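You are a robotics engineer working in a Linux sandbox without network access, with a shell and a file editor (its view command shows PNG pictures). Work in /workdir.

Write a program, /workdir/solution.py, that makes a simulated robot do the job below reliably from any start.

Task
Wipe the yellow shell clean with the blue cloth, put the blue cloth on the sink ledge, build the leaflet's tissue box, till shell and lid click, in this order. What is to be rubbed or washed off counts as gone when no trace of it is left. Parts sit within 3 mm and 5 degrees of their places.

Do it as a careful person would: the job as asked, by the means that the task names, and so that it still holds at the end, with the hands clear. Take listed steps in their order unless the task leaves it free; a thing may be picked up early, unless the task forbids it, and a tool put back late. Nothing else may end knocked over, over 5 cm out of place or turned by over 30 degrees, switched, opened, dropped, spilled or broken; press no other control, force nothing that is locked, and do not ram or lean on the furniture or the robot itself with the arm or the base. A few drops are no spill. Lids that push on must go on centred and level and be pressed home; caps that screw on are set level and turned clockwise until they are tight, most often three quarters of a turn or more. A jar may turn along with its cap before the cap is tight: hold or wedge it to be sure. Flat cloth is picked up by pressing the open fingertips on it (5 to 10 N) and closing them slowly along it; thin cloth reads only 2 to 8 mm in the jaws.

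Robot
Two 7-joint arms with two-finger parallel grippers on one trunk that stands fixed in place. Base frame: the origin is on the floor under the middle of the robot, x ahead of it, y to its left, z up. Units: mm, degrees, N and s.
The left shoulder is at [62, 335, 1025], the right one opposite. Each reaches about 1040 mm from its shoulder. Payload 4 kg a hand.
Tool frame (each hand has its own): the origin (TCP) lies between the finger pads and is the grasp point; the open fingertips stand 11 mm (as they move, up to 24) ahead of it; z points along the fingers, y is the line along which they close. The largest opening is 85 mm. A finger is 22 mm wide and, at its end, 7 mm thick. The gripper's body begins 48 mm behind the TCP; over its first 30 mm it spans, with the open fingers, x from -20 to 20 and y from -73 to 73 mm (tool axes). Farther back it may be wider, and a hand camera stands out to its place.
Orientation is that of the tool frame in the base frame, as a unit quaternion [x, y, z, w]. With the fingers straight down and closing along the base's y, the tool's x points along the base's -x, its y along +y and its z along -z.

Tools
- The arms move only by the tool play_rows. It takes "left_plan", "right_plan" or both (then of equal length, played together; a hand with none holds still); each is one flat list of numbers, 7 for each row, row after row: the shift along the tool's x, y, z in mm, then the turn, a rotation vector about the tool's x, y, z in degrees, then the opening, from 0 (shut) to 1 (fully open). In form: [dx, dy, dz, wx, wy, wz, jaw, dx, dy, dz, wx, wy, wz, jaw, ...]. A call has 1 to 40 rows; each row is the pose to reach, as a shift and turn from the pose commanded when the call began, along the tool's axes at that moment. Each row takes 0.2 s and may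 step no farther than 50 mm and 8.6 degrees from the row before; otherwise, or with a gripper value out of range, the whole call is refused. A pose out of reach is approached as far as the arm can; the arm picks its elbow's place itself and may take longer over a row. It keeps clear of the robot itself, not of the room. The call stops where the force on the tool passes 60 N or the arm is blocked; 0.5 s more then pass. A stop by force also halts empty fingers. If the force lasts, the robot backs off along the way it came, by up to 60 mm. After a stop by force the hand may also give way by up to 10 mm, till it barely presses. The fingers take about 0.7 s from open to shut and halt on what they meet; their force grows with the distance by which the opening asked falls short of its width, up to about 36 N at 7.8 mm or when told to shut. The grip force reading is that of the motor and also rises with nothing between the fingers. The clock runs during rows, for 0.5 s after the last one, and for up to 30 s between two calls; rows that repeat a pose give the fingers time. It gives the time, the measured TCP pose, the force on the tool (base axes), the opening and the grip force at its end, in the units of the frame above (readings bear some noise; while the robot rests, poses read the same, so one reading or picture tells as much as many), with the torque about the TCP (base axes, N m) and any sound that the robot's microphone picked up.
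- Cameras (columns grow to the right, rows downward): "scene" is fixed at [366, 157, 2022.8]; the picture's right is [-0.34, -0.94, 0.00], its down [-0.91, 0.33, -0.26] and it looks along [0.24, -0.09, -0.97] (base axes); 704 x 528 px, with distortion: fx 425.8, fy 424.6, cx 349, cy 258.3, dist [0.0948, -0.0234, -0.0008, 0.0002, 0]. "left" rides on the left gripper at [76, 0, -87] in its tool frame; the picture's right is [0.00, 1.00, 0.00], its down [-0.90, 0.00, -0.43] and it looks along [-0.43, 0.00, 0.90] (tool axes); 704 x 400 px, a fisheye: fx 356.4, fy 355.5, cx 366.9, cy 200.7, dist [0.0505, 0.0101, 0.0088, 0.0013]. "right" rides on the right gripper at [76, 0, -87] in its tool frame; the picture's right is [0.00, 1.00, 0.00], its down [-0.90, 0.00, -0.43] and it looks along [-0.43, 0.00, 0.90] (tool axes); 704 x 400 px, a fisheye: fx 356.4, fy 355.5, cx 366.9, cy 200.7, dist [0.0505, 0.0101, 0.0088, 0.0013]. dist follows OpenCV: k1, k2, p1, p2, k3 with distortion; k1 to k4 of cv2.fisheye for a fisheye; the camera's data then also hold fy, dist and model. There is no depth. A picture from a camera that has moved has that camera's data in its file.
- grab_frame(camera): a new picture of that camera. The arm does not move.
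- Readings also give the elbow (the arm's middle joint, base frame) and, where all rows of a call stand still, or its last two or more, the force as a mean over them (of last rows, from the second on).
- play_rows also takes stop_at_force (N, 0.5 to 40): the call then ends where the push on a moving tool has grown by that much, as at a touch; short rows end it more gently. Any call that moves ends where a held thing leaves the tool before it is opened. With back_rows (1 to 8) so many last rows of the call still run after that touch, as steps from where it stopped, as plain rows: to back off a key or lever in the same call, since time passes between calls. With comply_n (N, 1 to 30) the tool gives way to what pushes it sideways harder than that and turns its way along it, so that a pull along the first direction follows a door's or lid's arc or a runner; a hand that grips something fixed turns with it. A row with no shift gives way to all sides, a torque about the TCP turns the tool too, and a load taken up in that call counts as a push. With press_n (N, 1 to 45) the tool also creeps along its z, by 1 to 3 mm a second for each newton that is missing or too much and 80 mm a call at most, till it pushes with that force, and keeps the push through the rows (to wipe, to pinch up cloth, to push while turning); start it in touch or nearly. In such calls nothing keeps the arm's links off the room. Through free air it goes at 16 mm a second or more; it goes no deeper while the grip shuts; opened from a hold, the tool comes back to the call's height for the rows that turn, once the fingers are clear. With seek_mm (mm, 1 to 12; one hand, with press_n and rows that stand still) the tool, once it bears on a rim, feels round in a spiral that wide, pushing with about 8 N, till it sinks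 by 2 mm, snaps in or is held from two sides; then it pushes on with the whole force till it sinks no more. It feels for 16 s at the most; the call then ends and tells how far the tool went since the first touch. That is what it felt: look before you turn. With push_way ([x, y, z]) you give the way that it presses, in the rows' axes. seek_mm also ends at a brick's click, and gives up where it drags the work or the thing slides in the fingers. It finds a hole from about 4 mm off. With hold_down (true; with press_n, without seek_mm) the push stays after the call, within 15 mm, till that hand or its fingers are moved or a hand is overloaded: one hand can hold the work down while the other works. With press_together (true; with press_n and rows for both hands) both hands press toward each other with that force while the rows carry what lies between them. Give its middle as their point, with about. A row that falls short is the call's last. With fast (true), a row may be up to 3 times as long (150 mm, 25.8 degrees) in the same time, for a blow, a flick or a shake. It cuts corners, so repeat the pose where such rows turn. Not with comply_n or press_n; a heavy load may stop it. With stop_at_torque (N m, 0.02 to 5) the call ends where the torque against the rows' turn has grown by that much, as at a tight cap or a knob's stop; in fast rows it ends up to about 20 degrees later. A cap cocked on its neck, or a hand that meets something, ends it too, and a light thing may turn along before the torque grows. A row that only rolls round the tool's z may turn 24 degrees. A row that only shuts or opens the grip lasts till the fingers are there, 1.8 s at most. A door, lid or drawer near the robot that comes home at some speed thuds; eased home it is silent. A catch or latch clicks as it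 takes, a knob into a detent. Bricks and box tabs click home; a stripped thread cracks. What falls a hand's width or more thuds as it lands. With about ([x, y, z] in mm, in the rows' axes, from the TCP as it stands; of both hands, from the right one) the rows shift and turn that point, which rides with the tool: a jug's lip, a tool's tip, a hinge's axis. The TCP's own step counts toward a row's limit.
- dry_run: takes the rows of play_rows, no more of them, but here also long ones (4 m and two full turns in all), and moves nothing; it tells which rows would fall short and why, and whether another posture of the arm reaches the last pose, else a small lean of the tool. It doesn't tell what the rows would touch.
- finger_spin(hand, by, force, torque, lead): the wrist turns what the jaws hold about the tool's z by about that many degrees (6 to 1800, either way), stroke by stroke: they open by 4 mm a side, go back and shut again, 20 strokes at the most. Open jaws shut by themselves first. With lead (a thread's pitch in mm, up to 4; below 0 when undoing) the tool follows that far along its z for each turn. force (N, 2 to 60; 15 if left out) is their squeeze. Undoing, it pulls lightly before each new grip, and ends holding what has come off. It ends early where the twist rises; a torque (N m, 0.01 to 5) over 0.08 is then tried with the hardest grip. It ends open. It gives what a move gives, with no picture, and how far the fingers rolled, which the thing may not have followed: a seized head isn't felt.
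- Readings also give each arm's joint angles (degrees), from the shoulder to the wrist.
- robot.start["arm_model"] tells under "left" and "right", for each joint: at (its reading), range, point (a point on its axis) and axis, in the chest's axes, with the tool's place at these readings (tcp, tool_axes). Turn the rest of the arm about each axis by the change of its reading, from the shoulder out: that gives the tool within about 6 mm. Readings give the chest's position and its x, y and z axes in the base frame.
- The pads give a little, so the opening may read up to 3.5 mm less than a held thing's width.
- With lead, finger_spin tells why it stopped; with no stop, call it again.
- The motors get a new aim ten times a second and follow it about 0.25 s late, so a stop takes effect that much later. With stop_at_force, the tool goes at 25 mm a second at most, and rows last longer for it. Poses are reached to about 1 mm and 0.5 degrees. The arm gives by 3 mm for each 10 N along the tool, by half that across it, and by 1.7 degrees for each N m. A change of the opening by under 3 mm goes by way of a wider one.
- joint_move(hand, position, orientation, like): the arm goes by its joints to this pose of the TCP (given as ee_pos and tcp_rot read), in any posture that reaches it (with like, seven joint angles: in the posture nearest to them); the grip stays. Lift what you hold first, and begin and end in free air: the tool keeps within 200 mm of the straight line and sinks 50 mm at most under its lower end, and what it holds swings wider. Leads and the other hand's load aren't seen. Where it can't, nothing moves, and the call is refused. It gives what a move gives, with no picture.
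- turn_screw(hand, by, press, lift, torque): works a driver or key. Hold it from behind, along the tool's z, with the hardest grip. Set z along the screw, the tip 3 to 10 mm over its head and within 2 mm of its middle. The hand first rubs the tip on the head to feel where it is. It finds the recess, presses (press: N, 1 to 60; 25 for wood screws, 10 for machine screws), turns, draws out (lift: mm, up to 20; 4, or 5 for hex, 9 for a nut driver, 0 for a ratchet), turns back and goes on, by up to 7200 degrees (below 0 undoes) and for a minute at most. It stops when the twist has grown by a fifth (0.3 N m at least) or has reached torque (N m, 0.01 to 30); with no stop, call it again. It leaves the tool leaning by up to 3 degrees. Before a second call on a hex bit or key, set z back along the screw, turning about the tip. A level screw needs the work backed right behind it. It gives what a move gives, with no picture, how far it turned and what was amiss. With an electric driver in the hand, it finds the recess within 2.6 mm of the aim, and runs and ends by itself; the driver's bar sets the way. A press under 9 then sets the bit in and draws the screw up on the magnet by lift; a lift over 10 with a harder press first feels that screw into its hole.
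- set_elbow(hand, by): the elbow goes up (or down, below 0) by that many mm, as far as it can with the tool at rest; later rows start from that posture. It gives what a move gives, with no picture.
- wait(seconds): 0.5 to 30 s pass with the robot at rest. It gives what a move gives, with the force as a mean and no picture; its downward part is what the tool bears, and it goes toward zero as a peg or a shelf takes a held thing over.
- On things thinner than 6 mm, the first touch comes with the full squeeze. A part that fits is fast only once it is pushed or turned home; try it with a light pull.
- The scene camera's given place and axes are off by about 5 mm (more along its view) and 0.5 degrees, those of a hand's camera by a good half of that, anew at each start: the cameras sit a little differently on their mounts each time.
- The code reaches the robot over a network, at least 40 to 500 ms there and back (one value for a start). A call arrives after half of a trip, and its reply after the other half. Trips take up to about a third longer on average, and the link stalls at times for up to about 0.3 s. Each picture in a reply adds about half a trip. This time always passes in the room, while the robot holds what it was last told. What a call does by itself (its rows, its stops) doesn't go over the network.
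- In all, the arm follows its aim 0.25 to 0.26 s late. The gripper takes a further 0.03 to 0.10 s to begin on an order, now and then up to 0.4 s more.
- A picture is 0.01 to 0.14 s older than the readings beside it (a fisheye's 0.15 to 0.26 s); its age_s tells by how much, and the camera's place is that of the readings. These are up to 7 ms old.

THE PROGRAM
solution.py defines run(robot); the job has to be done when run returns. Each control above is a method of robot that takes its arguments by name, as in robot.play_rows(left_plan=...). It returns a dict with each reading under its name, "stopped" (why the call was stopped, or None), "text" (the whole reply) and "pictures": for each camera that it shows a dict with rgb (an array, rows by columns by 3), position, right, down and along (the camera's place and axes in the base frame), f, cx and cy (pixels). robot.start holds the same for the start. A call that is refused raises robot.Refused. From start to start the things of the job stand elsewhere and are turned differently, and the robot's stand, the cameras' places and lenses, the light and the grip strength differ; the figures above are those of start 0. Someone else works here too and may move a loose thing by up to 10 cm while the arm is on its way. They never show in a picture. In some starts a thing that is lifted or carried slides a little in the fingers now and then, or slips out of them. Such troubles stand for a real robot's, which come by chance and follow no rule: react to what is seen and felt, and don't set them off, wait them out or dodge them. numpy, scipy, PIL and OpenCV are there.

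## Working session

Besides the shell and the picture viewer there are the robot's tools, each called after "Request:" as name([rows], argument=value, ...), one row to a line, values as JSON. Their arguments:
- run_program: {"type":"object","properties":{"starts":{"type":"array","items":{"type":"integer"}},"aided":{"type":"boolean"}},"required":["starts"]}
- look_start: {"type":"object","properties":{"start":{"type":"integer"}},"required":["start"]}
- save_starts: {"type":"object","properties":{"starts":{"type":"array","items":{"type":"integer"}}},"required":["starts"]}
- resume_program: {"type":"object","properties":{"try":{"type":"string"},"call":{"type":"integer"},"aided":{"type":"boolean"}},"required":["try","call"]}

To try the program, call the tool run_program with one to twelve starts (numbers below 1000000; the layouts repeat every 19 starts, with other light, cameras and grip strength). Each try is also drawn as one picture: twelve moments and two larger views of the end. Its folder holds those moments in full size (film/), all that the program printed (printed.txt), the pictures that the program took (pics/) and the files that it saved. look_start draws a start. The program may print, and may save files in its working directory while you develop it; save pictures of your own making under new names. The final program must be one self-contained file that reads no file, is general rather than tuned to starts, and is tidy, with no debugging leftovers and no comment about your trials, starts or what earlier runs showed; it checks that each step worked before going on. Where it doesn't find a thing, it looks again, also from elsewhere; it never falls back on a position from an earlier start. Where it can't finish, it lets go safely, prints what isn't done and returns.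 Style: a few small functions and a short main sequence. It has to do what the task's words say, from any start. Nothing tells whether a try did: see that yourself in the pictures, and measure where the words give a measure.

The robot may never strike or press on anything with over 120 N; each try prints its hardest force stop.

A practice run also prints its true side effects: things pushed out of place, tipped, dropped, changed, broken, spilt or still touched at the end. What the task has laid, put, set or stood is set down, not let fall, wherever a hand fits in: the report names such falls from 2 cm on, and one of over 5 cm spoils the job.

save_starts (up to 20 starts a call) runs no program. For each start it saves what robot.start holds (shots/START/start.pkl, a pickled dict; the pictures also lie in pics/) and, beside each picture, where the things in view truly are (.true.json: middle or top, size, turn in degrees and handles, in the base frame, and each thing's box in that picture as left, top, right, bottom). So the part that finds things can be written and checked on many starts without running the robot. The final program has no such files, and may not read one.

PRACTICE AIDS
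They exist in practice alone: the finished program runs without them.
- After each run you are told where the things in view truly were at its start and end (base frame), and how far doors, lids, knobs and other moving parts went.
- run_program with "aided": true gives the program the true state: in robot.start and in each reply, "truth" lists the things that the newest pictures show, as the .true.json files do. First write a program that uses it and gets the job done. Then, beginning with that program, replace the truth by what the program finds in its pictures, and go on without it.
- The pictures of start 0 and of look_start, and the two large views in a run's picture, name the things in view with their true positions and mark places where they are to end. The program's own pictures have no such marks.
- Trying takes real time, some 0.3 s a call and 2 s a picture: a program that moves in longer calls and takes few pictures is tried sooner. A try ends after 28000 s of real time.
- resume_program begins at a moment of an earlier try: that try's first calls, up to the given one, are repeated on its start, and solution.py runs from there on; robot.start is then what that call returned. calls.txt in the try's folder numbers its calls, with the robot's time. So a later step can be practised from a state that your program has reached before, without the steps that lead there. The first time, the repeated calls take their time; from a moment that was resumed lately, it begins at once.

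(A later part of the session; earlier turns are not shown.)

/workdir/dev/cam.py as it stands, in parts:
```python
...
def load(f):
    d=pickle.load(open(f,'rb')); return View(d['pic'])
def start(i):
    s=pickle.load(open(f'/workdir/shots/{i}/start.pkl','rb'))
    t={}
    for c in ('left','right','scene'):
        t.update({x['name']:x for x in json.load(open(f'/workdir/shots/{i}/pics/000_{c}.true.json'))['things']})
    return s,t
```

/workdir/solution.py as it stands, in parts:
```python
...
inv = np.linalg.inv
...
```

Request:
run_program(starts=[0,2,3,5,7,8,10,11], aided=true)

```text
start 0: the program ran to its end; ended at 206 s after 100 calls; force stops 0; side effects: none; picture: runs/009_start0/film.png
truly, at the start (base frame, mm): blue cloth middle [544.0, -503.0, 856.0], its own corners [[495.0, -390.0, 851.0], [497.0, -408.0, 860.0], [511.0, -393.0, 857.0], [509.0, -398.0, 855.0]], 27% lying open; yellow shell middle [713.0, -266.0, 889.0], turned -162.0 degrees; sink ledge top [537.0, -535.0, 850.0], turned -90.0 degrees; green box base middle [759.0, -96.0, 859.0], turned 157.0 degrees; slim tissue pack middle [676.0, 114.0, 876.0], turned -15.0 degrees; steel press frame middle [550.0, 381.0, 880.0], turned -89.0 degrees; green divider middle [607.0, 255.0, 894.0], turned -89.0 degrees; toothpick pot middle [555.0, -155.0, 897.0], turned -89.0 degrees; quilted lid middle [648.0, 383.0, 879.0], turned -89.0 degrees; pine parts board middle [650.0, 348.0, 861.0], turned -89.0 degrees
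truly, at the end (base frame, mm): blue cloth middle [544.0, -503.0, 856.0], its own corners [[495.0, -390.0, 851.0], [497.0, -408.0, 860.0], [511.0, -393.0, 857.0], [509.0, -398.0, 855.0]], 27% lying open; yellow shell middle [714.0, -266.0, 889.0], turned -162.0 degrees; sink ledge top [537.0, -535.0, 850.0], turned -90.0 degrees; green box base middle [759.0, -96.0, 859.0], turned 157.0 degrees; slim tissue pack middle [677.0, 113.0, 876.0], turned -14.0 degrees; steel press frame middle [552.0, 380.0, 880.0], turned -89.0 degrees; green divider middle [608.0, 213.0, 863.0], turned 91.0 degrees; toothpick pot middle [554.0, -155.0, 897.0], turned -89.0 degrees; quilted lid middle [647.0, 386.0, 879.0], turned -89.0 degrees; pine parts board middle [650.0, 348.0, 861.0], turned -89.0 degrees; sponge middle [855.0, 395.0, 866.0]; sink plug middle [810.0, 530.0, 873.0], turned -90.0 degrees; mug middle [930.0, 555.0, 897.0], turned 140.0 degrees; dish brush middle [815.0, 715.0, 870.0], turned -85.0 degrees

start 2: the program ran to its end; ended at 188 s after 100 calls; force stops 0; side effects: none; picture: runs/009_start2/film.png
truly, at the start (base frame, mm): blue cloth middle [444.0, -503.0, 856.0], its own corners [[395.0, -390.0, 851.0], [397.0, -408.0, 860.0], [411.0, -393.0, 857.0], [409.0, -398.0, 855.0]], 27% lying open; yellow shell middle [493.0, -199.0, 889.0], turned 94.0 degrees; sink ledge top [437.0, -535.0, 850.0], turned -90.0 degrees; green box base middle [737.0, -251.0, 859.0], turned 64.0 degrees; slim tissue pack middle [535.0, 71.0, 876.0], turned 125.0 degrees; steel press frame middle [447.0, 333.0, 880.0], turned -90.0 degrees; green divider middle [502.0, 206.0, 894.0], turned -90.0 degrees; toothpick pot middle [594.0, -80.0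, 897.0], turned -123.0 degrees; quilted lid middle [545.0, 333.0, 879.0], turned -90.0 degrees; pine parts board middle [547.0, 298.0, 861.0], turned -90.0 degrees
truly, at the end (base frame, mm): blue cloth middle [444.0, -503.0, 856.0], its own corners [[395.0, -390.0, 851.0], [397.0, -408.0, 860.0], [411.0, -393.0, 857.0], [409.0, -398.0, 855.0]], 27% lying open; yellow shell middle [495.0, -200.0, 889.0], turned 94.0 degrees; sink ledge top [437.0, -535.0, 850.0], turned -90.0 degrees; green box base middle [737.0, -251.0, 859.0], turned 64.0 degrees; slim tissue pack middle [536.0, 72.0, 876.0], turned 125.0 degrees; steel press frame middle [449.0, 334.0, 880.0], turned -90.0 degrees; green divider middle [503.0, 205.0, 894.0], turned -90.0 degrees; toothpick pot middle [617.0, -94.0, 897.0], turned -126.0 degrees; quilted lid middle [545.0, 333.0, 879.0], turned -90.0 degrees; pine parts board middle [547.0, 299.0, 861.0], turned -90.0 degrees; sponge middle [755.0, 395.0, 866.0]; sink plug middle [710.0, 530.0, 873.0], turned -90.0 degrees; mug middle [830.0, 555.0, 897.0], turned 140.0 degrees; dish brush middle [715.0, 715.0, 870.0], turned -85.0 degrees; tissue box leaflet middle [949.0, 154.0, 983.0], turned -90.0 degrees

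start 3: the program ran to its end; ended at 198 s after 90 calls; force stops 0; side effects: none; picture: runs/009_start3/film.png
truly, at the start (base frame, mm): blue cloth middle [394.0, -453.0, 856.0], its own corners [[345.0, -340.0, 851.0], [347.0, -358.0, 860.0], [361.0, -343.0, 857.0], [359.0, -348.0, 855.0]], 27% lying open; yellow shell middle [405.0, -165.0, 889.0], turned -72.0 degrees; sink ledge top [387.0, -485.0, 850.0], turned -90.0 degrees; green box base middle [609.0, -106.0, 859.0], turned -6.0 degrees; slim tissue pack middle [614.0, 298.0, 884.0], turned 5.0 degrees; steel press frame middle [410.0, 440.0, 880.0], turned -90.0 degrees; green divider middle [465.0, 313.0, 894.0], turned -90.0 degrees; toothpick pot middle [618.0, -10.0, 897.0], turned -28.0 degrees; quilted lid middle [508.0, 440.0, 879.0], turned -90.0 degrees; pine parts board middle [510.0, 405.0, 861.0], turned -90.0 degrees
truly, at the end (base frame, mm): blue cloth middle [394.0, -453.0, 856.0], its own corners [[345.0, -340.0, 851.0], [347.0, -358.0, 860.0], [361.0, -343.0, 857.0], [359.0, -348.0, 855.0]], 27% lying open; yellow shell middle [447.0, -118.0, 889.0], turned -65.0 degrees; sink ledge top [387.0, -485.0, 850.0], turned -90.0 degrees; green box base middle [609.0, -106.0, 859.0], turned -6.0 degrees; slim tissue pack middle [615.0, 297.0, 884.0], turned 4.0 degrees; steel press frame middle [410.0, 438.0, 880.0], turned -90.0 degrees; green divider middle [448.0, 342.0, 893.0], turned -90.0 degrees; toothpick pot middle [617.0, -10.0, 897.0], turned -19.0 degrees; quilted lid middle [508.0, 442.0, 879.0], turned -90.0 degrees; pine parts board middle [510.0, 405.0, 861.0], turned -90.0 degrees; sponge middle [705.0, 445.0, 866.0]; sink plug middle [660.0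, 580.0, 873.0], turned -90.0 degrees; mug middle [780.0, 605.0, 897.0], turned 140.0 degrees; dish brush middle [665.0, 765.0, 870.0], turned -85.0 degrees
truly, parts that move: soap pump slides from 0 (shut) to 14 (open) mm: -0 at the start, -0 to -0 on the way, -0 at the end

start 5: the program ran to its end; ended at 171 s after 98 calls; force stops 0; side effects: none; picture: runs/009_start5/film.png
truly, at the start (base frame, mm): blue cloth middle [444.0, -453.0, 856.0], its own corners [[395.0, -340.0, 851.0], [397.0, -358.0, 860.0], [411.0, -343.0, 857.0], [409.0, -348.0, 855.0]], 27% lying open; yellow shell middle [505.0, -138.0, 889.0], turned -42.0 degrees; sink ledge top [437.0, -485.0, 850.0], turned -90.0 degrees; green box base middle [686.0, -136.0, 859.0], turned 90.0 degrees; slim tissue pack middle [582.0, 121.0, 876.0], turned 160.0 degrees; steel press frame middle [460.0, 440.0, 880.0], turned -90.0 degrees; green divider middle [515.0, 313.0, 894.0], turned -90.0 degrees; toothpick pot middle [557.0, 17.0, 897.0], turned -178.0 degrees; quilted lid middle [558.0, 440.0, 879.0], turned -90.0 degrees; pine parts board middle [560.0, 405.0, 861.0], turned -90.0 degrees
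truly, at the end (base frame, mm): blue cloth middle [444.0, -453.0, 856.0], its own corners [[395.0, -340.0, 851.0], [397.0, -358.0, 860.0], [411.0, -343.0, 857.0], [409.0, -348.0, 855.0]], 27% lying open; yellow shell middle [504.0, -136.0, 889.0], turned -42.0 degrees; sink ledge top [437.0, -485.0, 850.0], turned -90.0 degrees; green box base middle [686.0, -136.0, 859.0], turned 90.0 degrees; slim tissue pack middle [583.0, 121.0, 876.0], turned 160.0 degrees; steel press frame middle [460.0, 441.0, 880.0], turned -90.0 degrees; green divider middle [515.0, 313.0, 894.0], turned -90.0 degrees; toothpick pot middle [555.0, 17.0, 897.0], turned -177.0 degrees; quilted lid middle [557.0, 441.0, 879.0], turned -90.0 degrees; pine parts board middle [560.0, 405.0, 861.0], turned -90.0 degrees; sponge middle [755.0, 445.0, 866.0]; sink plug middle [710.0, 580.0, 873.0], turned -90.0 degrees; mug middle [830.0, 605.0, 897.0], turned 140.0 degrees; dish brush middle [715.0, 765.0, 870.0], turned -85.0 degrees

start 7: the program ran to its end; ended at 150 s after 82 calls; force stops 0; side effects: none; picture: runs/009_start7/film.png
truly, at the start (base frame, mm): blue cloth middle [444.0, -403.0, 856.0], its own corners [[395.0, -290.0, 851.0], [397.0, -308.0, 860.0], [411.0, -293.0, 857.0], [409.0, -298.0, 855.0]], 27% lying open; yellow shell middle [552.0, -34.0, 889.0], turned 41.0 degrees; sink ledge top [437.0, -435.0, 850.0], turned -90.0 degrees; green box base middle [692.0, 187.0, 859.0], turned -80.0 degrees; slim tissue pack middle [493.0, 213.0, 876.0], turned 139.0 degrees; steel press frame middle [460.0, 490.0, 880.0], turned -90.0 degrees; green divider middle [515.0, 363.0, 894.0], turned -90.0 degrees; toothpick pot middle [698.0, 5.0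, 897.0], turned -110.0 degrees; quilted lid middle [558.0, 490.0, 879.0], turned -90.0 degrees; pine parts board middle [560.0, 455.0, 861.0], turned -90.0 degrees
truly, at the end (base frame, mm): blue cloth middle [444.0, -403.0, 856.0], its own corners [[395.0, -290.0, 851.0], [397.0, -308.0, 860.0], [411.0, -293.0, 857.0], [409.0, -298.0, 855.0]], 27% lying open; yellow shell middle [552.0, -34.0, 889.0], turned 40.0 degrees; sink ledge top [437.0, -435.0, 850.0], turned -90.0 degrees; green box base middle [692.0, 187.0, 859.0], turned -80.0 degrees; slim tissue pack middle [494.0, 213.0, 876.0], turned 140.0 degrees; steel press frame middle [460.0, 490.0, 880.0], turned -90.0 degrees; green divider middle [514.0, 363.0, 894.0], turned -90.0 degrees; toothpick pot middle [698.0, 5.0, 897.0], turned -110.0 degrees; quilted lid middle [559.0, 489.0, 879.0], turned -90.0 degrees; pine parts board middle [560.0, 455.0, 861.0], turned -90.0 degrees; sponge middle [755.0, 495.0, 866.0]; sink plug middle [710.0, 630.0, 873.0], turned -90.0 degrees; mug middle [830.0, 655.0, 897.0], turned 140.0 degrees; dish brush middle [715.0, 815.0, 870.0], turned -85.0 degrees
truly, parts that move: left top drawer slides from 0 (shut) to 400 (open) mm: 0 at the start, 0 to 0 on the way, 0 at the end

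start 8: the program ran to its end; ended at 205 s after 100 calls; force stops 0; side effects: none; picture: runs/009_start8/film.png
truly, at the start (base frame, mm): blue cloth middle [444.0, -553.0, 856.0], its own corners [[395.0, -440.0, 851.0], [397.0, -458.0, 860.0], [411.0, -443.0, 857.0], [409.0, -448.0, 855.0]], 27% lying open; yellow shell middle [567.0, -326.0, 889.0], turned -106.0 degrees; sink ledge top [437.0, -585.0, 850.0], turned -90.0 degrees; green box base middle [570.0, -6.0, 859.0], turned 53.0 degrees; slim tissue pack middle [642.0, 332.0, 884.0], turned -91.0 degrees; steel press frame middle [442.0, 336.0, 880.0], turned -91.0 degrees; green divider middle [494.0, 208.0, 894.0], turned -91.0 degrees; toothpick pot middle [708.0, -316.0, 897.0], turned 48.0 degrees; quilted lid middle [540.0, 334.0, 879.0], turned -91.0 degrees; pine parts board middle [541.0, 299.0, 861.0], turned -91.0 degrees; tissue box leaflet middle [947.0, 114.0, 983.0], turned -83.0 degrees; sponge middle [755.0, 345.0, 866.0]
truly, at the end (base frame, mm): blue cloth middle [444.0, -553.0, 856.0], its own corners [[395.0, -440.0, 851.0], [397.0, -458.0, 860.0], [411.0, -443.0, 857.0], [409.0, -448.0, 855.0]], 27% lying open; yellow shell middle [567.0, -325.0, 889.0], turned -106.0 degrees; sink ledge top [437.0, -585.0, 850.0], turned -90.0 degrees; green box base middle [570.0, -6.0, 859.0], turned 53.0 degrees; slim tissue pack middle [644.0, 335.0, 884.0], turned -91.0 degrees; steel press frame middle [440.0, 336.0, 880.0], turned -91.0 degrees; green divider middle [493.0, 208.0, 894.0], turned -91.0 degrees; toothpick pot middle [711.0, -316.0, 897.0], turned 49.0 degrees; quilted lid middle [539.0, 336.0, 879.0], turned -91.0 degrees; pine parts board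 middle [541.0, 299.0, 861.0], turned -91.0 degrees; sponge middle [755.0, 345.0, 866.0]; sink plug middle [710.0, 480.0, 873.0], turned -90.0 degrees; mug middle [830.0, 505.0, 897.0], turned 140.0 degrees; dish brush middle [715.0, 665.0, 870.0], turned -85.0 degrees
truly, parts that move: soap pump slides from 0 (shut) to 14 (open) mm: -0 at the start, -0 to -0 on the way, -0 at the end

start 10: the program ran to its end; ended at 214 s after 99 calls; force stops 0; side effects: none; picture: runs/009_start10/film.png
truly, at the start (base frame, mm): blue cloth middle [494.0, -453.0, 856.0], its own corners [[445.0, -340.0, 851.0], [447.0, -358.0, 860.0], [461.0, -343.0, 857.0], [459.0, -348.0, 855.0]], 27% lying open; yellow shell middle [495.0, -4.0, 889.0], turned -86.0 degrees; sink ledge top [487.0, -485.0, 850.0], turned -90.0 degrees; green box base middle [675.0, -60.0, 859.0], turned -137.0 degrees; slim tissue pack middle [690.0, 150.0, 876.0], turned 64.0 degrees; steel press frame middle [492.0, 419.0, 880.0], turned -87.0 degrees; green divider middle [554.0, 295.0, 894.0], turned -87.0 degrees; toothpick pot middle [559.0, -233.0, 897.0], turned -78.0 degrees; quilted lid middle [590.0, 425.0, 879.0], turned -87.0 degrees; pine parts board middle [594.0, 390.0, 861.0], turned -87.0 degrees
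truly, at the end (base frame, mm): blue cloth middle [494.0, -453.0, 856.0], its own corners [[445.0, -340.0, 851.0], [447.0, -358.0, 860.0], [461.0, -343.0, 857.0], [459.0, -348.0, 855.0]], 27% lying open; yellow shell middle [487.0, -77.0, 889.0], turned -87.0 degrees; sink ledge top [487.0, -485.0, 850.0], turned -90.0 degrees; green box base middle [675.0, -60.0, 859.0], turned -137.0 degrees; slim tissue pack middle [688.0, 147.0, 876.0], turned 64.0 degrees; steel press frame middle [492.0, 419.0, 880.0], turned -87.0 degrees; green divider middle [549.0, 293.0, 894.0], turned -87.0 degrees; toothpick pot middle [585.0, -228.0, 897.0], turned -75.0 degrees; quilted lid middle [592.0, 421.0, 879.0], turned -87.0 degrees; pine parts board middle [594.0, 390.0, 861.0], turned -87.0 degrees; sponge middle [805.0, 445.0, 866.0]; sink plug middle [760.0, 580.0, 873.0], turned -90.0 degrees; mug middle [880.0, 605.0, 897.0], turned 140.0 degrees; dish brush middle [765.0, 765.0, 870.0], turned -85.0 degrees

start 11: the program ran to its end; ended at 171 s after 99 calls; force stops 0; side effects: none; picture: runs/009_start11/film.png
truly, at the start (base frame, mm): blue cloth middle [394.0, -403.0, 856.0], its own corners [[345.0, -290.0, 851.0], [347.0, -308.0, 860.0], [361.0, -293.0, 857.0], [359.0, -298.0, 855.0]], 27% lying open; yellow shell middle [445.0, -183.0, 889.0], turned 74.0 degrees; sink ledge top [387.0, -435.0, 850.0], turned -90.0 degrees; green box base middle [563.0, 34.0, 859.0], turned -4.0 degrees; slim tissue pack middle [609.0, 217.0, 876.0], turned -48.0 degrees; steel press frame middle [410.0, 490.0, 880.0], turned -90.0 degrees; green divider middle [465.0, 363.0, 894.0], turned -90.0 degrees; toothpick pot middle [566.0, -182.0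, 897.0], turned 179.0 degrees; quilted lid middle [508.0, 490.0, 879.0], turned -90.0 degrees; pine parts board middle [510.0, 455.0, 861.0], turned -90.0 degrees
truly, at the end (base frame, mm): blue cloth middle [394.0, -403.0, 856.0], its own corners [[345.0, -290.0, 851.0], [347.0, -308.0, 860.0], [361.0, -293.0, 857.0], [359.0, -298.0, 855.0]], 27% lying open; yellow shell middle [444.0, -184.0, 889.0], turned 74.0 degrees; sink ledge top [387.0, -435.0, 850.0], turned -90.0 degrees; green box base middle [563.0, 34.0, 859.0], turned -4.0 degrees; slim tissue pack middle [607.0, 219.0, 876.0], turned -48.0 degrees; steel press frame middle [410.0, 491.0, 880.0], turned -90.0 degrees; green divider middle [463.0, 363.0, 894.0], turned -90.0 degrees; toothpick pot middle [567.0, -180.0, 897.0], turned 180.0 degrees; quilted lid middle [508.0, 492.0, 879.0], turned -90.0 degrees; pine parts board middle [510.0, 455.0, 861.0], turned -90.0 degrees; sponge middle [705.0, 495.0, 866.0]; sink plug middle [660.0, 630.0, 873.0], turned -90.0 degrees; mug middle [780.0, 655.0, 897.0], turned 140.0 degrees; dish brush middle [665.0, 815.0, 870.0], turned -85.0 degrees
```

```bash
cd /workdir; cat > dev/slips.py <<'EOF'
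import sys,re,numpy as np
for f in sys.argv[1:]:
    print('==',f); ref=None
    for l in open(f):
        l=l.rstrip()
        if 'MOVED' in l: print(l[:170]); continue
        if not l.startswith(' '): name=l; continue
        m=re.search(r'\[(.*?)\]',l); v=np.array(m.group(1).split(),float); tag=l.split()[0]
        if tag=='grip': ref=v; continue
        if tag=='left': continue
        if np.abs(v-ref).max()>1.5 or 'left the' in l or int(l.split('tilt')[1].split()[0])>2: print(name,ref,l[:140]); ref=v
EOF
python3 dev/slips.py runs/009_*/log.txt
```

```text
== runs/009_start0/log.txt
== runs/009_start10/log.txt
   MOVED near 84.8 yellow shell [495.0, -4.0, 889.0] -86.0 -> [486.0, -79.0, 889.0] -87.0 0 tcp [495.  -1. 962.]
== runs/009_start11/log.txt
green divider left [-1. -0. 36.]    low 114.4 z 941.0 [-1. -0. 42.] tilt 0 w 2.7
== runs/009_start2/log.txt
== runs/009_start3/log.txt
slim tissue pack left [ 0.  0. 14.]    low 39.6 z 911.0 [ 0.  0. 27.] tilt 0 w 56.6
steel press frame left [-2. -0.  8.]    20 62.9 z 906.0 [-2. -1. 26.] tilt 0 w 0.1 stopped in row 3 (left hand): the held thing left the tool;
   MOVED near 74.8 yellow shell [405.0, -165.0, 889.0] -72.0 -> [447.0, -117.0, 889.0] -65.0 0 tcp [ 403. -165.  960.]
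green divider left [ 0. -0. 37.]    back 129.4 z 1021.0 [-15. -29. 128.] tilt 0 w 0.0 stopped in row 8 (left hand): the held thing left the tool;
== runs/009_start5/log.txt
== runs/009_start7/log.txt
== runs/009_start8/log.txt
```

```bash
cd /workdir; cat runs/009_start3/log.txt | cut -c1-120 | sed -n '1,14p;24,36p'; grep -A10 divider runs/009_start11/log.txt | head -10; ls runs/009_start3/film runs/009_start3/pics
```

```text
slim tissue pack left
   grip 26.0 z 898.0 [ 0.  0. 14.] tilt 0 w 56.6 
   20 27.7 z 917.0 [ 1. -0. 14.] tilt 0 w 56.6 
   50 29.5 z 948.0 [ 0. -0. 14.] tilt 0 w 56.6 
   up 31.8 z 1021.0 [ 0. -0. 14.] tilt 0 w 56.6 
   away 34.4 z 1034.0 [-0.  0. 14.] tilt 0 w 56.6 
   back 37.0 z 1020.0 [-0.  0. 14.] tilt 0 w 56.6 
   low 39.6 z 911.0 [ 0.  0. 27.] tilt 0 w 56.6 
   down 41.0 z 911.0 [ 0.  0. 27.] tilt 0 w 56.6 stopped in row 3 (left hand): the force on the tool changed 
   left 45.1 z 1019.0 [  1.  -1. 135.] tilt 0 w 84.8 
steel press frame left
   grip 60.5 z 888.0 [-2. -0.  8.] tilt 0 w 55.9 
   20 62.9 z 906.0 [-2. -1. 26.] tilt 0 w 0.1 stopped in row 3 (left hand): the held thing left the tool; 
   left 66.3 z 1022.0 [ -4.  -1. 142.] tilt 0 w 70.0 
   down 96.6 z 909.0 [-1.  0. 20.] tilt 0 w 71.8 stopped in row 6 (right hand): the force on the tool changed
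   left 99.6 z 1021.0 [ -1.   0. 132.] tilt 0 w 84.7 
green divider left
   grip 118.8 z 931.0 [ 0. -0. 37.] tilt 0 w 2.8 
   20 120.4 z 951.0 [ 0. -0. 38.] tilt 0 w 2.8 
   50 122.2 z 981.0 [ 1. -1. 38.] tilt 0 w 2.8 
   up 124.0 z 1021.0 [ 0.  0. 37.] tilt 0 w 2.8 
   away 126.5 z 1034.0 [ 1.  0. 37.] tilt 0 w 2.8 
   back 129.4 z 1021.0 [-15. -29. 128.] tilt 0 w 0.0 stopped in row 8 (left hand): the held thing left the tool; 
   left 132.0 z 1019.0 [-17. -30. 126.] tilt 0 w 20.3 
toothpick pot left
   grip 146.4 z 942.0 [-1.  1. 45.] tilt 1 w 34.3 
   20 148.2 z 962.0 [-0.  0. 44.] tilt 0 w 34.3 
green divider left
   grip 104.2 z 930.0 [-1. -0. 36.] tilt 0 w 2.7 
   20 105.6 z 951.0 [-1.  1. 36.] tilt 0 w 2.7 
   50 106.9 z 981.0 [-1.  1. 36.] tilt 0 w 2.7 
   up 108.3 z 1020.0 [-2. -0. 37.] tilt 0 w 2.7 
   away 110.5 z 1035.0 [-1. -0. 36.] tilt 1 w 2.7 
   back 112.6 z 1020.0 [-1. -0. 36.] tilt 0 w 2.7 
   low 114.4 z 941.0 [-1. -0. 42.] tilt 0 w 2.7 
   down 115.6 z 936.0 [-2. -0. 42.] tilt 0 w 2.7 stopped in row 3 (left hand): the force on the tool changed 
   left 117.8 z 1021.0 [ -2.   1. 127.] tilt 0 w 20.3 
runs/009_start3/film:
00_0s.png
01_21s.png
02_34s.png
03_52s.png
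04_65s.png
05_83s.png
06_97s.png
07_117s.png
08_131s.png
09_154s.png
10_173s.png
11_198s.png

runs/009_start3/pics:
000_left.json
000_left.png
000_right.json
000_right.png
000_scene.json
000_scene.png
006_left.json
006_left.png
028_left.json
028_left.png
041_right.json
041_right.png
064_left.json
064_left.png
082_left.json
082_left.png
101_left.json
101_left.png
```

View /workdir/runs/009_start3/film.png

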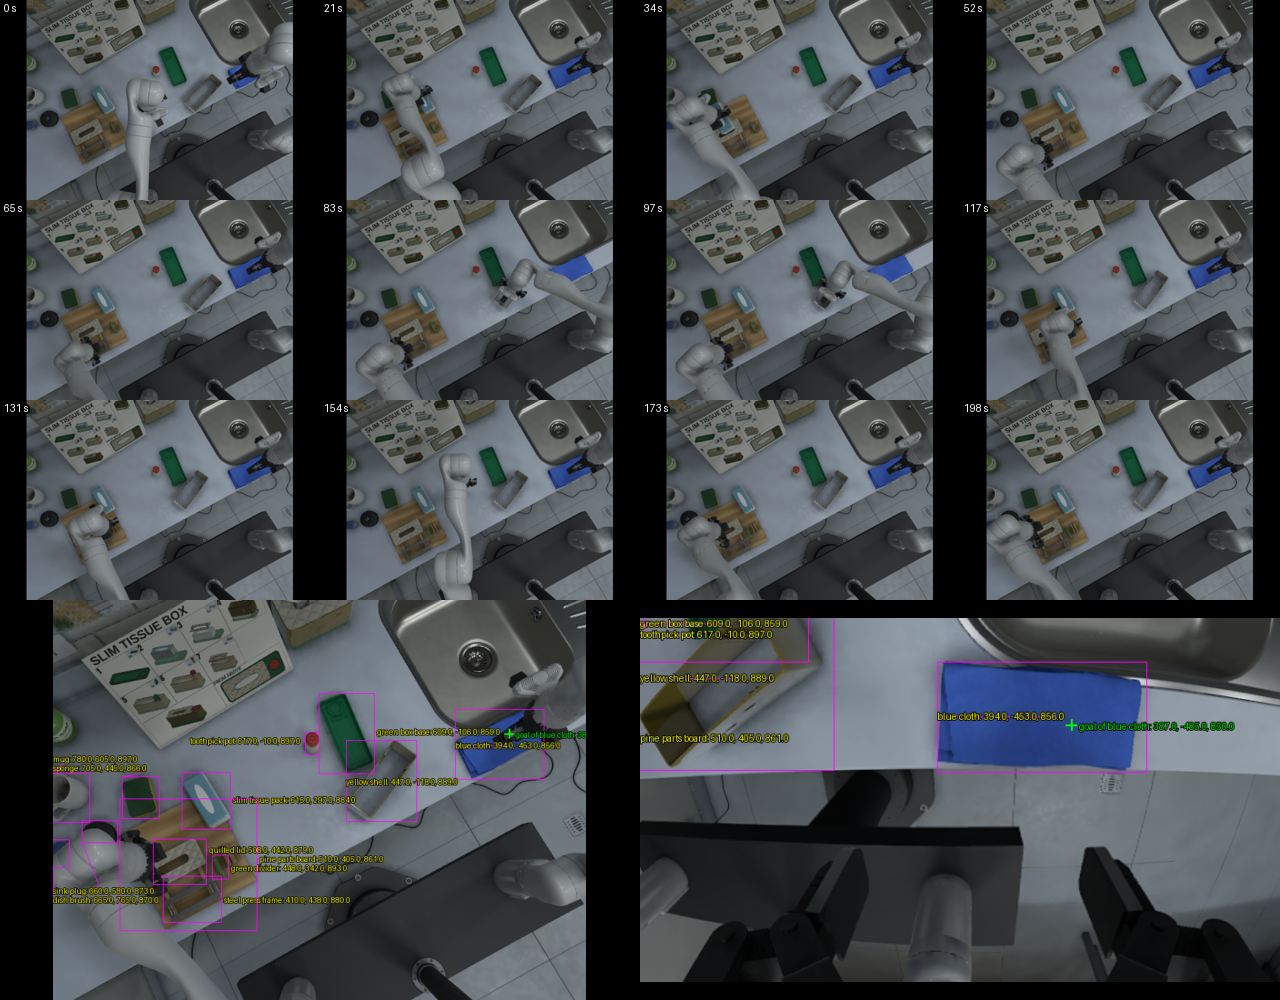

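```bash
cd /workdir; python3 - <<'EOF'
import pickle,numpy as np
np.set_printoptions(suppress=True,linewidth=200,precision=3)
s=pickle.load(open('shots/0/start.pkl','rb'))
print([k for k in s.keys()])
m=s['arm_model']['left']
for k in m: print(k,np.array(m[k]).tolist())
print({k:(v if k!='rgb' else v.shape) for k,v in s['pictures']['left'].items()})
for i in range(19):
    s=pickle.load(open(f'shots/{i}/start.pkl','rb')); print(i,np.round(s['left_ee_pos']),np.round(s['right_ee_pos']),np.round(s['left_joint angles']),np.round(s['right_joint angles']))
EOF
```

```text
['stopped', 'text', 'time_s', 'left_ee_pos', 'left_tcp_rot', 'left_wrist_force', 'left_moment', 'left_grip_width', 'left_finger_force', 'left_joint angles', 'left_elbow', 'right_ee_pos', 'right_tcp_rot', 'right_wrist_force', 'right_moment', 'right_grip_width', 'right_finger_force', 'right_joint angles', 'right_elbow', 'chest position', 'chest axes', 'pictures', 'arm_model']
at [21.04, 22.59, -17.52, 75.36, 6.69, 83.04, 141.9]
range [[-175.0, 175.0], [-126.0, 126.0], [-175.0, 175.0], [2.0, 145.0], [-175.0, 175.0], [-117.0, 117.0], [-175.0, 175.0]]
point [[60.0, 330.0, -128.4], [61.9, 335.0, 0.0], [139.7, 311.9, 194.2], [211.3, 277.9, 389.2], [370.2, 145.2, 364.7], [452.9, 80.2, 351.8], [452.8, 80.0, 184.4]]
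axis [[0.0, 0.0, -1.0], [0.359, 0.9333, 0.0], [0.3586, -0.1379, 0.9233], [0.6017, 0.7903, -0.1156], [0.7811, -0.6125, -0.1212], [0.617, 0.7869, 0.0001], [0.0001, 0.0, -1.0]]
slides [False, False, False, False, False, False, False]
tcp [452.8, 80.1, 42.3]
tool_axes [[-1.0, -0.0001, -0.0001], [-0.0001, 1.0, 0.0], [0.0001, 0.0, -1.0]]
{'position': array([ 376.1,   81.3, 1153.3]), 'right': array([-0.001,  1.   , -0.001]), 'down': array([0.904, 0.001, 0.429]), 'along': array([ 0.429, -0.   , -0.904]), 'f': 356.4, 'cx': 366.9, 'cy': 200.7, 'fy': 355.5, 'dist': array([0.051, 0.01 , 0.009, 0.001]), 'model': 'fisheye', 'age_s': 0.185, 'rgb': (400, 704, 3)}
0 [ 453.   80. 1067.] [ 403. -221. 1124.] [ 21.  23. -18.  75.   7.  83. 142.] [-38.  21. -80.  84.  21.  92. 140.]
1 [ 460.   -9. 1159.] [ 456. -402. 1142.] [ 41.  32.   3.  42.  -2. 106. 141.] [  37.   20.   71.   77.  -19.   96. -149.]
2 [ 369.   71. 1150.] [ 368. -276. 1142.] [ 40.  12.   0.  73.   0.  94. 140.] [118. -30.  68.  91.  28. 100. 132.]
3 [ 447.  108. 1126.] [ 378. -263. 1177.] [ 15.  20. -22.  69.   7.  92. 144.] [124. -29.  70.  82.  28. 106. 132.]
4 [ 363.   99. 1138.] [ 404. -221. 1168.] [ 37.   9.  -0.  80.   0.  91. 143.] [135. -21.  91.  79.  21. 100. 140.]
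5 [ 444.  119. 1134.] [ 376. -265. 1144.] [ 12.  19. -25.  69.   8.  93. 144.] [120. -28.  72.  89.  27. 100. 134.]
6 [ 452.  597. 1119.] [ 400. -226. 1154.] [ -18.   23.   27.   66.  -10.   93. -137.] [-37.  17. -74.  79.  16.  96. 146.]
7 [ 424.  179. 1113.] [ 412. -204. 1104.] [-21.  20. -63.  81.  18.  90. 140.] [-30.  19. -69.  85.  18.  88. 141.]
8 [ 542.   33. 1108.] [ 348. -300. 1187.] [ 29.  38.  -8.  41.   5. 101. 146.] [110. -28.  62.  85.  26. 108. 137.]
9 [ 354.  127. 1169.] [ 470. -273. 1088.] [ 31.   6.  -4.  77.   0.  96. 145.] [-38.  36. -85.  81.  36.  94. 138.]
10 [ 335.  546. 1170.] [ 421. -185. 1087.] [  -5.    5.   38.   79.   -3.   97. -138.] [-18.  17. -54.  86.  14.  84. 144.]
11 [ 452.   87. 1100.] [ 322. -194. 1205.] [ 20.  22. -18.  71.   6.  88. 143.] [ 55.  -2.  26.  80.   1. 103. 152.]
12 [ 387.  248. 1108.] [ 451.  -91. 1098.] [  0.   4. -14.  91.   1.  85. 165.] [ 18.  22. -21.  72.   8.  88. 142.]
13 [ 431.  161. 1121.] [ 349. -141. 1171.] [  7.  14. -24.  77.   6.  90. 150.] [ 32.   4.  -1.  79.   0.  97. 147.]
14 [ 441.  131. 1126.] [ 355. -293. 1174.] [  8.  18. -29.  72.   9.  92. 145.] [108. -25.  65.  86.  23. 103. 141.]
15 [ 455.   66. 1067.] [ 328. -322. 1194.] [ 21.  24. -20.  73.   8.  84. 140.] [105. -30.  55.  86.  26. 111. 136.]
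16 [ 423.  180. 1148.] [ 427. -172. 1104.] [ -5.  14. -36.  75.   8.  94. 150.] [-11.  17. -47.  81.  12.  87. 145.]
17 [ 460.  586. 1147.] [ 394. -237. 1129.] [ -17.   24.   28.   60.  -11.   99. -139.] [-45.  22. -87.  85.  22.  93. 140.]
18 [ 330.  552. 1106.] [ 343. -154. 1177.] [ -28.    5.   12.   91.   -1.   85. -139.] [ 32.   3.   0.  80.   0.  98. 148.]
```

```bash
cd /workdir/dev; cat > m1.py <<'EOF'
import pickle, time
import cv2
import numpy as np
from numpy.linalg import inv, norm
from scipy.spatial.transform import Rotation
np.set_printoptions(suppress=True,linewidth=200)
COUNTER = 850.0
DOWN = np.diag([1.0, -1.0, -1.0, 1.0])
WRIST, REACH = 309.5, 722.0
def shift(x=0.0, y=0.0, z=0.0):
    T = np.eye(4); T[:3, 3] = x, y, z
    return T
def turn(x=0.0, y=0.0, z=0.0):
    T = np.eye(4); T[:3, :3] = cv2.Rodrigues(np.radians([x, y, z]))[0]
    return T
def rotvec(T):
    return Rotation.from_matrix(T[:3, :3]).as_rotvec(degrees=True)
def at(x,y,z,yaw=0): return shift(x,y,z)@turn(z=yaw)
def wrap(a): return (a+180)%360-180
def yaw_of(T): return np.degrees(np.arctan2(T[1,0]-T[0,1],T[0,0]+T[1,1]))
class Arm:
    def __init__(s,robot,side):
        s.robot=robot; s.side=side; s.read=robot.start; s.jaw=min(1,s.read[side+'_grip_width']/85); s.sign=1 if side=='left' else -1
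        s.shoulder=np.array([60,330*s.sign,1025.])
        if s.read[side+'_finger_force']>10: s.jaw=0
    def get(s,k): return np.array(s.read[s.side+'_'+k],float)
    @property
    def pose(s):
        T=shift(*s.get('ee_pos')); T[:3,:3]=Rotation.from_quat(s.get('tcp_rot')).as_matrix(); return T
    def wrist(s,T): return T[:3,3]-WRIST*T[:3,2]-s.shoulder
    def heading(s,T):
        w=s.wrist(T); return np.degrees(np.arctan2(w[1],w[0]))
    def twist(s,T): return wrap(yaw_of(T@DOWN)-s.heading(T))
    def leaned(s,T,pivot=None):
        pivot=T[:3,3] if pivot is None else np.array(pivot)
        for _ in range(120):
            if norm(s.wrist(T))<=REACH: break
            T=shift(*pivot)@turn(*(turn(z=s.heading(T))[:3,1]*-.5))@shift(*-pivot)@T
        return T
    def play(s,rows,**o):
        s.read=s.robot.play_rows(**{s.side+'_plan':[float(v) for r in rows for v in r]},**o)
        for l in s.read['text'].split('\n'):
            if (':' not in l[:45] and 'allow a turn' not in l) or 'sound' in l or 'heard' in l or 'stopped' in l: print('      >',l[:150])
        return s.read['stopped']
    def follow(s,goals,step=30,swing=8,still=0,**o):
        A=s.pose; path=[]
        for B in goals:
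            w=rotvec(inv(A)@B); d=B[:3,3]-A[:3,3]
            n=int(max(norm(d)/step,norm(w)/swing))+1
            path+=[shift(*(d*i/n))@A@turn(*(w*i/n)) for i in range(1,n+1)]; A=B
        path+=[A]*still; ref=s.pose
        for i in range(0,len(path),40):
            part=path[i:i+40]
            if s.play([[*(inv(ref)@T)[:3,3],*rotvec(inv(ref)@T),s.jaw] for T in part],**o): return s.read['stopped']
            ref=part[-1]
    def travel(s,goal,height=1000,still=0):
        def numbers(T):
            yaw=s.heading(T)+s.twist(T)
            return np.r_[T[:3,3],rotvec(T@DOWN@turn(z=-yaw))[:2],yaw]
        a,b=numbers(s.pose),numbers(goal); up=lambda v: np.r_[v[:2],max(v[2],height),v[3:]]
        path=[]
        for u,v in ((a,up(a)),(up(a),up(b)),(up(b),b)):
            n=int(np.ceil(max(norm((v-u)[:3])/29,norm((v-u)[3:])/7.5)))
            path+=[s.leaned(shift(*p[:3])@turn(*p[3:5])@turn(z=p[5])@DOWN) for p in np.linspace(u,v,n+1)[1:]]
        s.follow(path,still=still)
        e=norm(s.pose[:3,3]-goal[:3,3])
        if e>4: s.show('SHORT %.0f'%e)
    def move(s,T,**o): return s.follow([T],**o)
    def by(s,x=0,y=0,z=0,**o): return s.follow([shift(x,y,z)@s.pose],**o)
    def wait(s,t=.6): s.read=s.robot.wait(seconds=t)
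    def grip(s,w,n=1,**o):
        s.jaw=w/85; s.play([[0,0,0,0,0,0,s.jaw]]*n,**o); return float(s.get('grip_width'))
    def swing(s,T):
        like=[-s.sign*s.heading(T),25,0,75,0,80,-s.sign*s.twist(T)]
        s.read=s.robot.joint_move(hand=s.side,position=T[:3,3].tolist(),orientation=Rotation.from_matrix(T[:3,:3]).as_quat().tolist(),like=like)
    def view_pose(s,point,yaw,distance,pitch=0):
        T=at(*point,yaw)@DOWN@turn(y=pitch)@shift(-76+.43*distance,0,87-.9*distance)
        return s.leaned(T,point)
    def settle(s,T,tol=.5,n=6):
        for i in range(n):
            d=T[:3,3]-s.pose[:3,3]; w=rotvec(T@inv(s.pose))
            if norm(d[:2])+abs(w[2])*1.5<tol and abs(d[2])<1.5 and np.abs(w).max()<.5: break
            P=s.pose; G=turn(*(w*.7))@P; G[:3,3]=P[:3,3]+.7*d; s.move(G,still=3)
        return i
    def show(s,tag):
        print(tag,'t',s.read['time_s'],s.get('ee_pos'),rotvec(s.pose@DOWN).round(1),'F',s.get('wrist_force'),'w',s.get('grip_width'),'J',s.get('joint angles').round(),'tw',round(s.twist(s.pose)))
    def snap(s,name,cam=None):
        s.wait(.8); cam=cam or s.side
        r=s.robot.grab_frame(camera=cam); pic=r['pictures'][cam]; s.truth={x['name']:x for x in r.get('truth',[])}
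        pickle.dump({'pic':dict(pic),'truth':r.get('truth'),'cam':cam,'read':{k:v for k,v in s.read.items() if k not in('pictures','truth')}},open(name+'.pkl','wb'))
EOF
cat > e9.py <<'EOF'
def run(robot):
    L,R=Arm(robot,'left'),Arm(robot,'right')
    T={x['name']:x for x in robot.start['truth']}
    def pose(n):
        c=T[n]; return at(c['centre'][0],c['centre'][1],c['foot_top_z'][0],c['yaw'])
    park=lambda A: at(380,400*A.sign,1100)@DOWN
    def snap(A,n): A.snap(n); T.update(A.truth); A.show(n)
    L.swing(park(L)); R.swing(park(R))
    for A,y in ((L,280),(R,-200)):
        A.travel(A.view_pose((590,y,850),0,430,25)); snap(A,'sv_'+A.side)
        c=np.array(T['green box base']['centre']); h=A.heading(at(*c)@DOWN); side=turn(z=h)[:3,1]
        for i,(yaw,d,p,o) in enumerate(((0,330,25,0),(100,220,0,0),(0,200,0,90),(0,200,0,-90),(-100,220,0,0))):
            A.travel(A.view_pose(c+side*o,h+yaw,d,p),1010); snap(A,'cal_%s%d'%(A.side,i))
        A.travel(park(A))
    grips={'quilted lid':(22,0,85),'steel press frame':(18,0,70),'green divider':(70,90,20),'slim tissue pack':(40,0,85),'yellow shell':(55,0,85),'toothpick pot':(85,0,60),'green box base':(None,0,85)}
    last=L
    for n in ['slim tissue pack','steel press frame','green divider','quilted lid','toothpick pot','green box base','yellow shell']:
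        gz,gy,op=grips[n]; tag=n.split()[-1]; P=pose(n); top=T[n]['foot_top_z'][1]
        A=min((L,R),key=lambda A:norm(A.wrist(P@DOWN)))
        if A is not last: last.travel(park(last)); last=A
        Q=min((P@turn(z=gy+f) for f in (0,180)),key=lambda Q:abs(A.twist(Q@DOWN))); Q[2,3]=top
        if n=='green divider':
            A.travel(A.leaned(Q@shift(25,50,70)@DOWN,Q[:3,3]),1010); snap(A,tag+'_side')
            Q2=min((P@turn(z=f) for f in (0,180)),key=lambda Q:abs(A.twist(Q@DOWN))); Q2[2,3]=top
            A.travel(A.leaned(Q2@shift(10,0,70)@DOWN,Q[:3,3]),990); snap(A,tag+'_face')
        A.travel(A.leaned(Q@shift(25,0,90)@DOWN,Q[:3,3]),1010); snap(A,tag+'_close')
        A.travel(A.leaned(Q@shift(0,0,32)@DOWN,Q[:3,3]),900); snap(A,tag+'_low')
        P2=pose(n)
        if gz is None or norm(P2[:3,3]-P[:3,3])>3 or T[n]['tilt']>2: continue
        Q[2,3]=P[2,3]; G=A.leaned(Q@shift(z=gz)@DOWN); A.grip(op)
        if A.move(G,step=6,stop_at_force=6): A.grip(85); continue
        A.grip(0); A.travel(A.leaned(shift(z=100)@G),900); snap(A,tag+'_held')
        if A.get('grip_width')>1: A.travel(shift(z=22)@G,900); A.move(shift(z=-3)@G,step=4,stop_at_force=4)
        A.grip(op); A.travel(A.leaned(shift(z=80)@G),900); A.grip(85)
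    last.travel(park(last))
    c=T['blue cloth']['centre']; R.travel(R.view_pose(c,0,280,15)); snap(R,'cloth')
EOF
cat m1.py e9.py | sed 's/^    last.travel(park(last))$/    last.travel(park(last))/' > ../solution.py; python3 - <<'EOF'
exec(open('m1.py').read())
class Rb: start={'left_grip_width':85,'left_finger_force':0}
A=Arm(Rb,'left')
for p in (0,25): 
    T=A.view_pose((590,280,850),0,430,p); print(T.round(2), T[:3,:3]@[-.43,0,.9], (T@[76,0,-87,1]).round())
EOF
```

```text
[[   0.99   -0.      0.12  661.64]
 [   0.     -1.     -0.01  282.92]
 [   0.12    0.01   -0.99 1160.99]
 [   0.      0.      0.      1.  ]] [-0.31746629 -0.00880683 -0.94553561] [ 727.  284. 1257.    1.]
[[   0.91    0.      0.42  561.91]
 [   0.     -1.      0.    280.  ]
 [   0.42    0.     -0.91 1167.92]
 [   0.      0.      0.      1.  ]] [-0.00935591  0.         -0.99740286] [ 594.  280. 1279.    1.]
```

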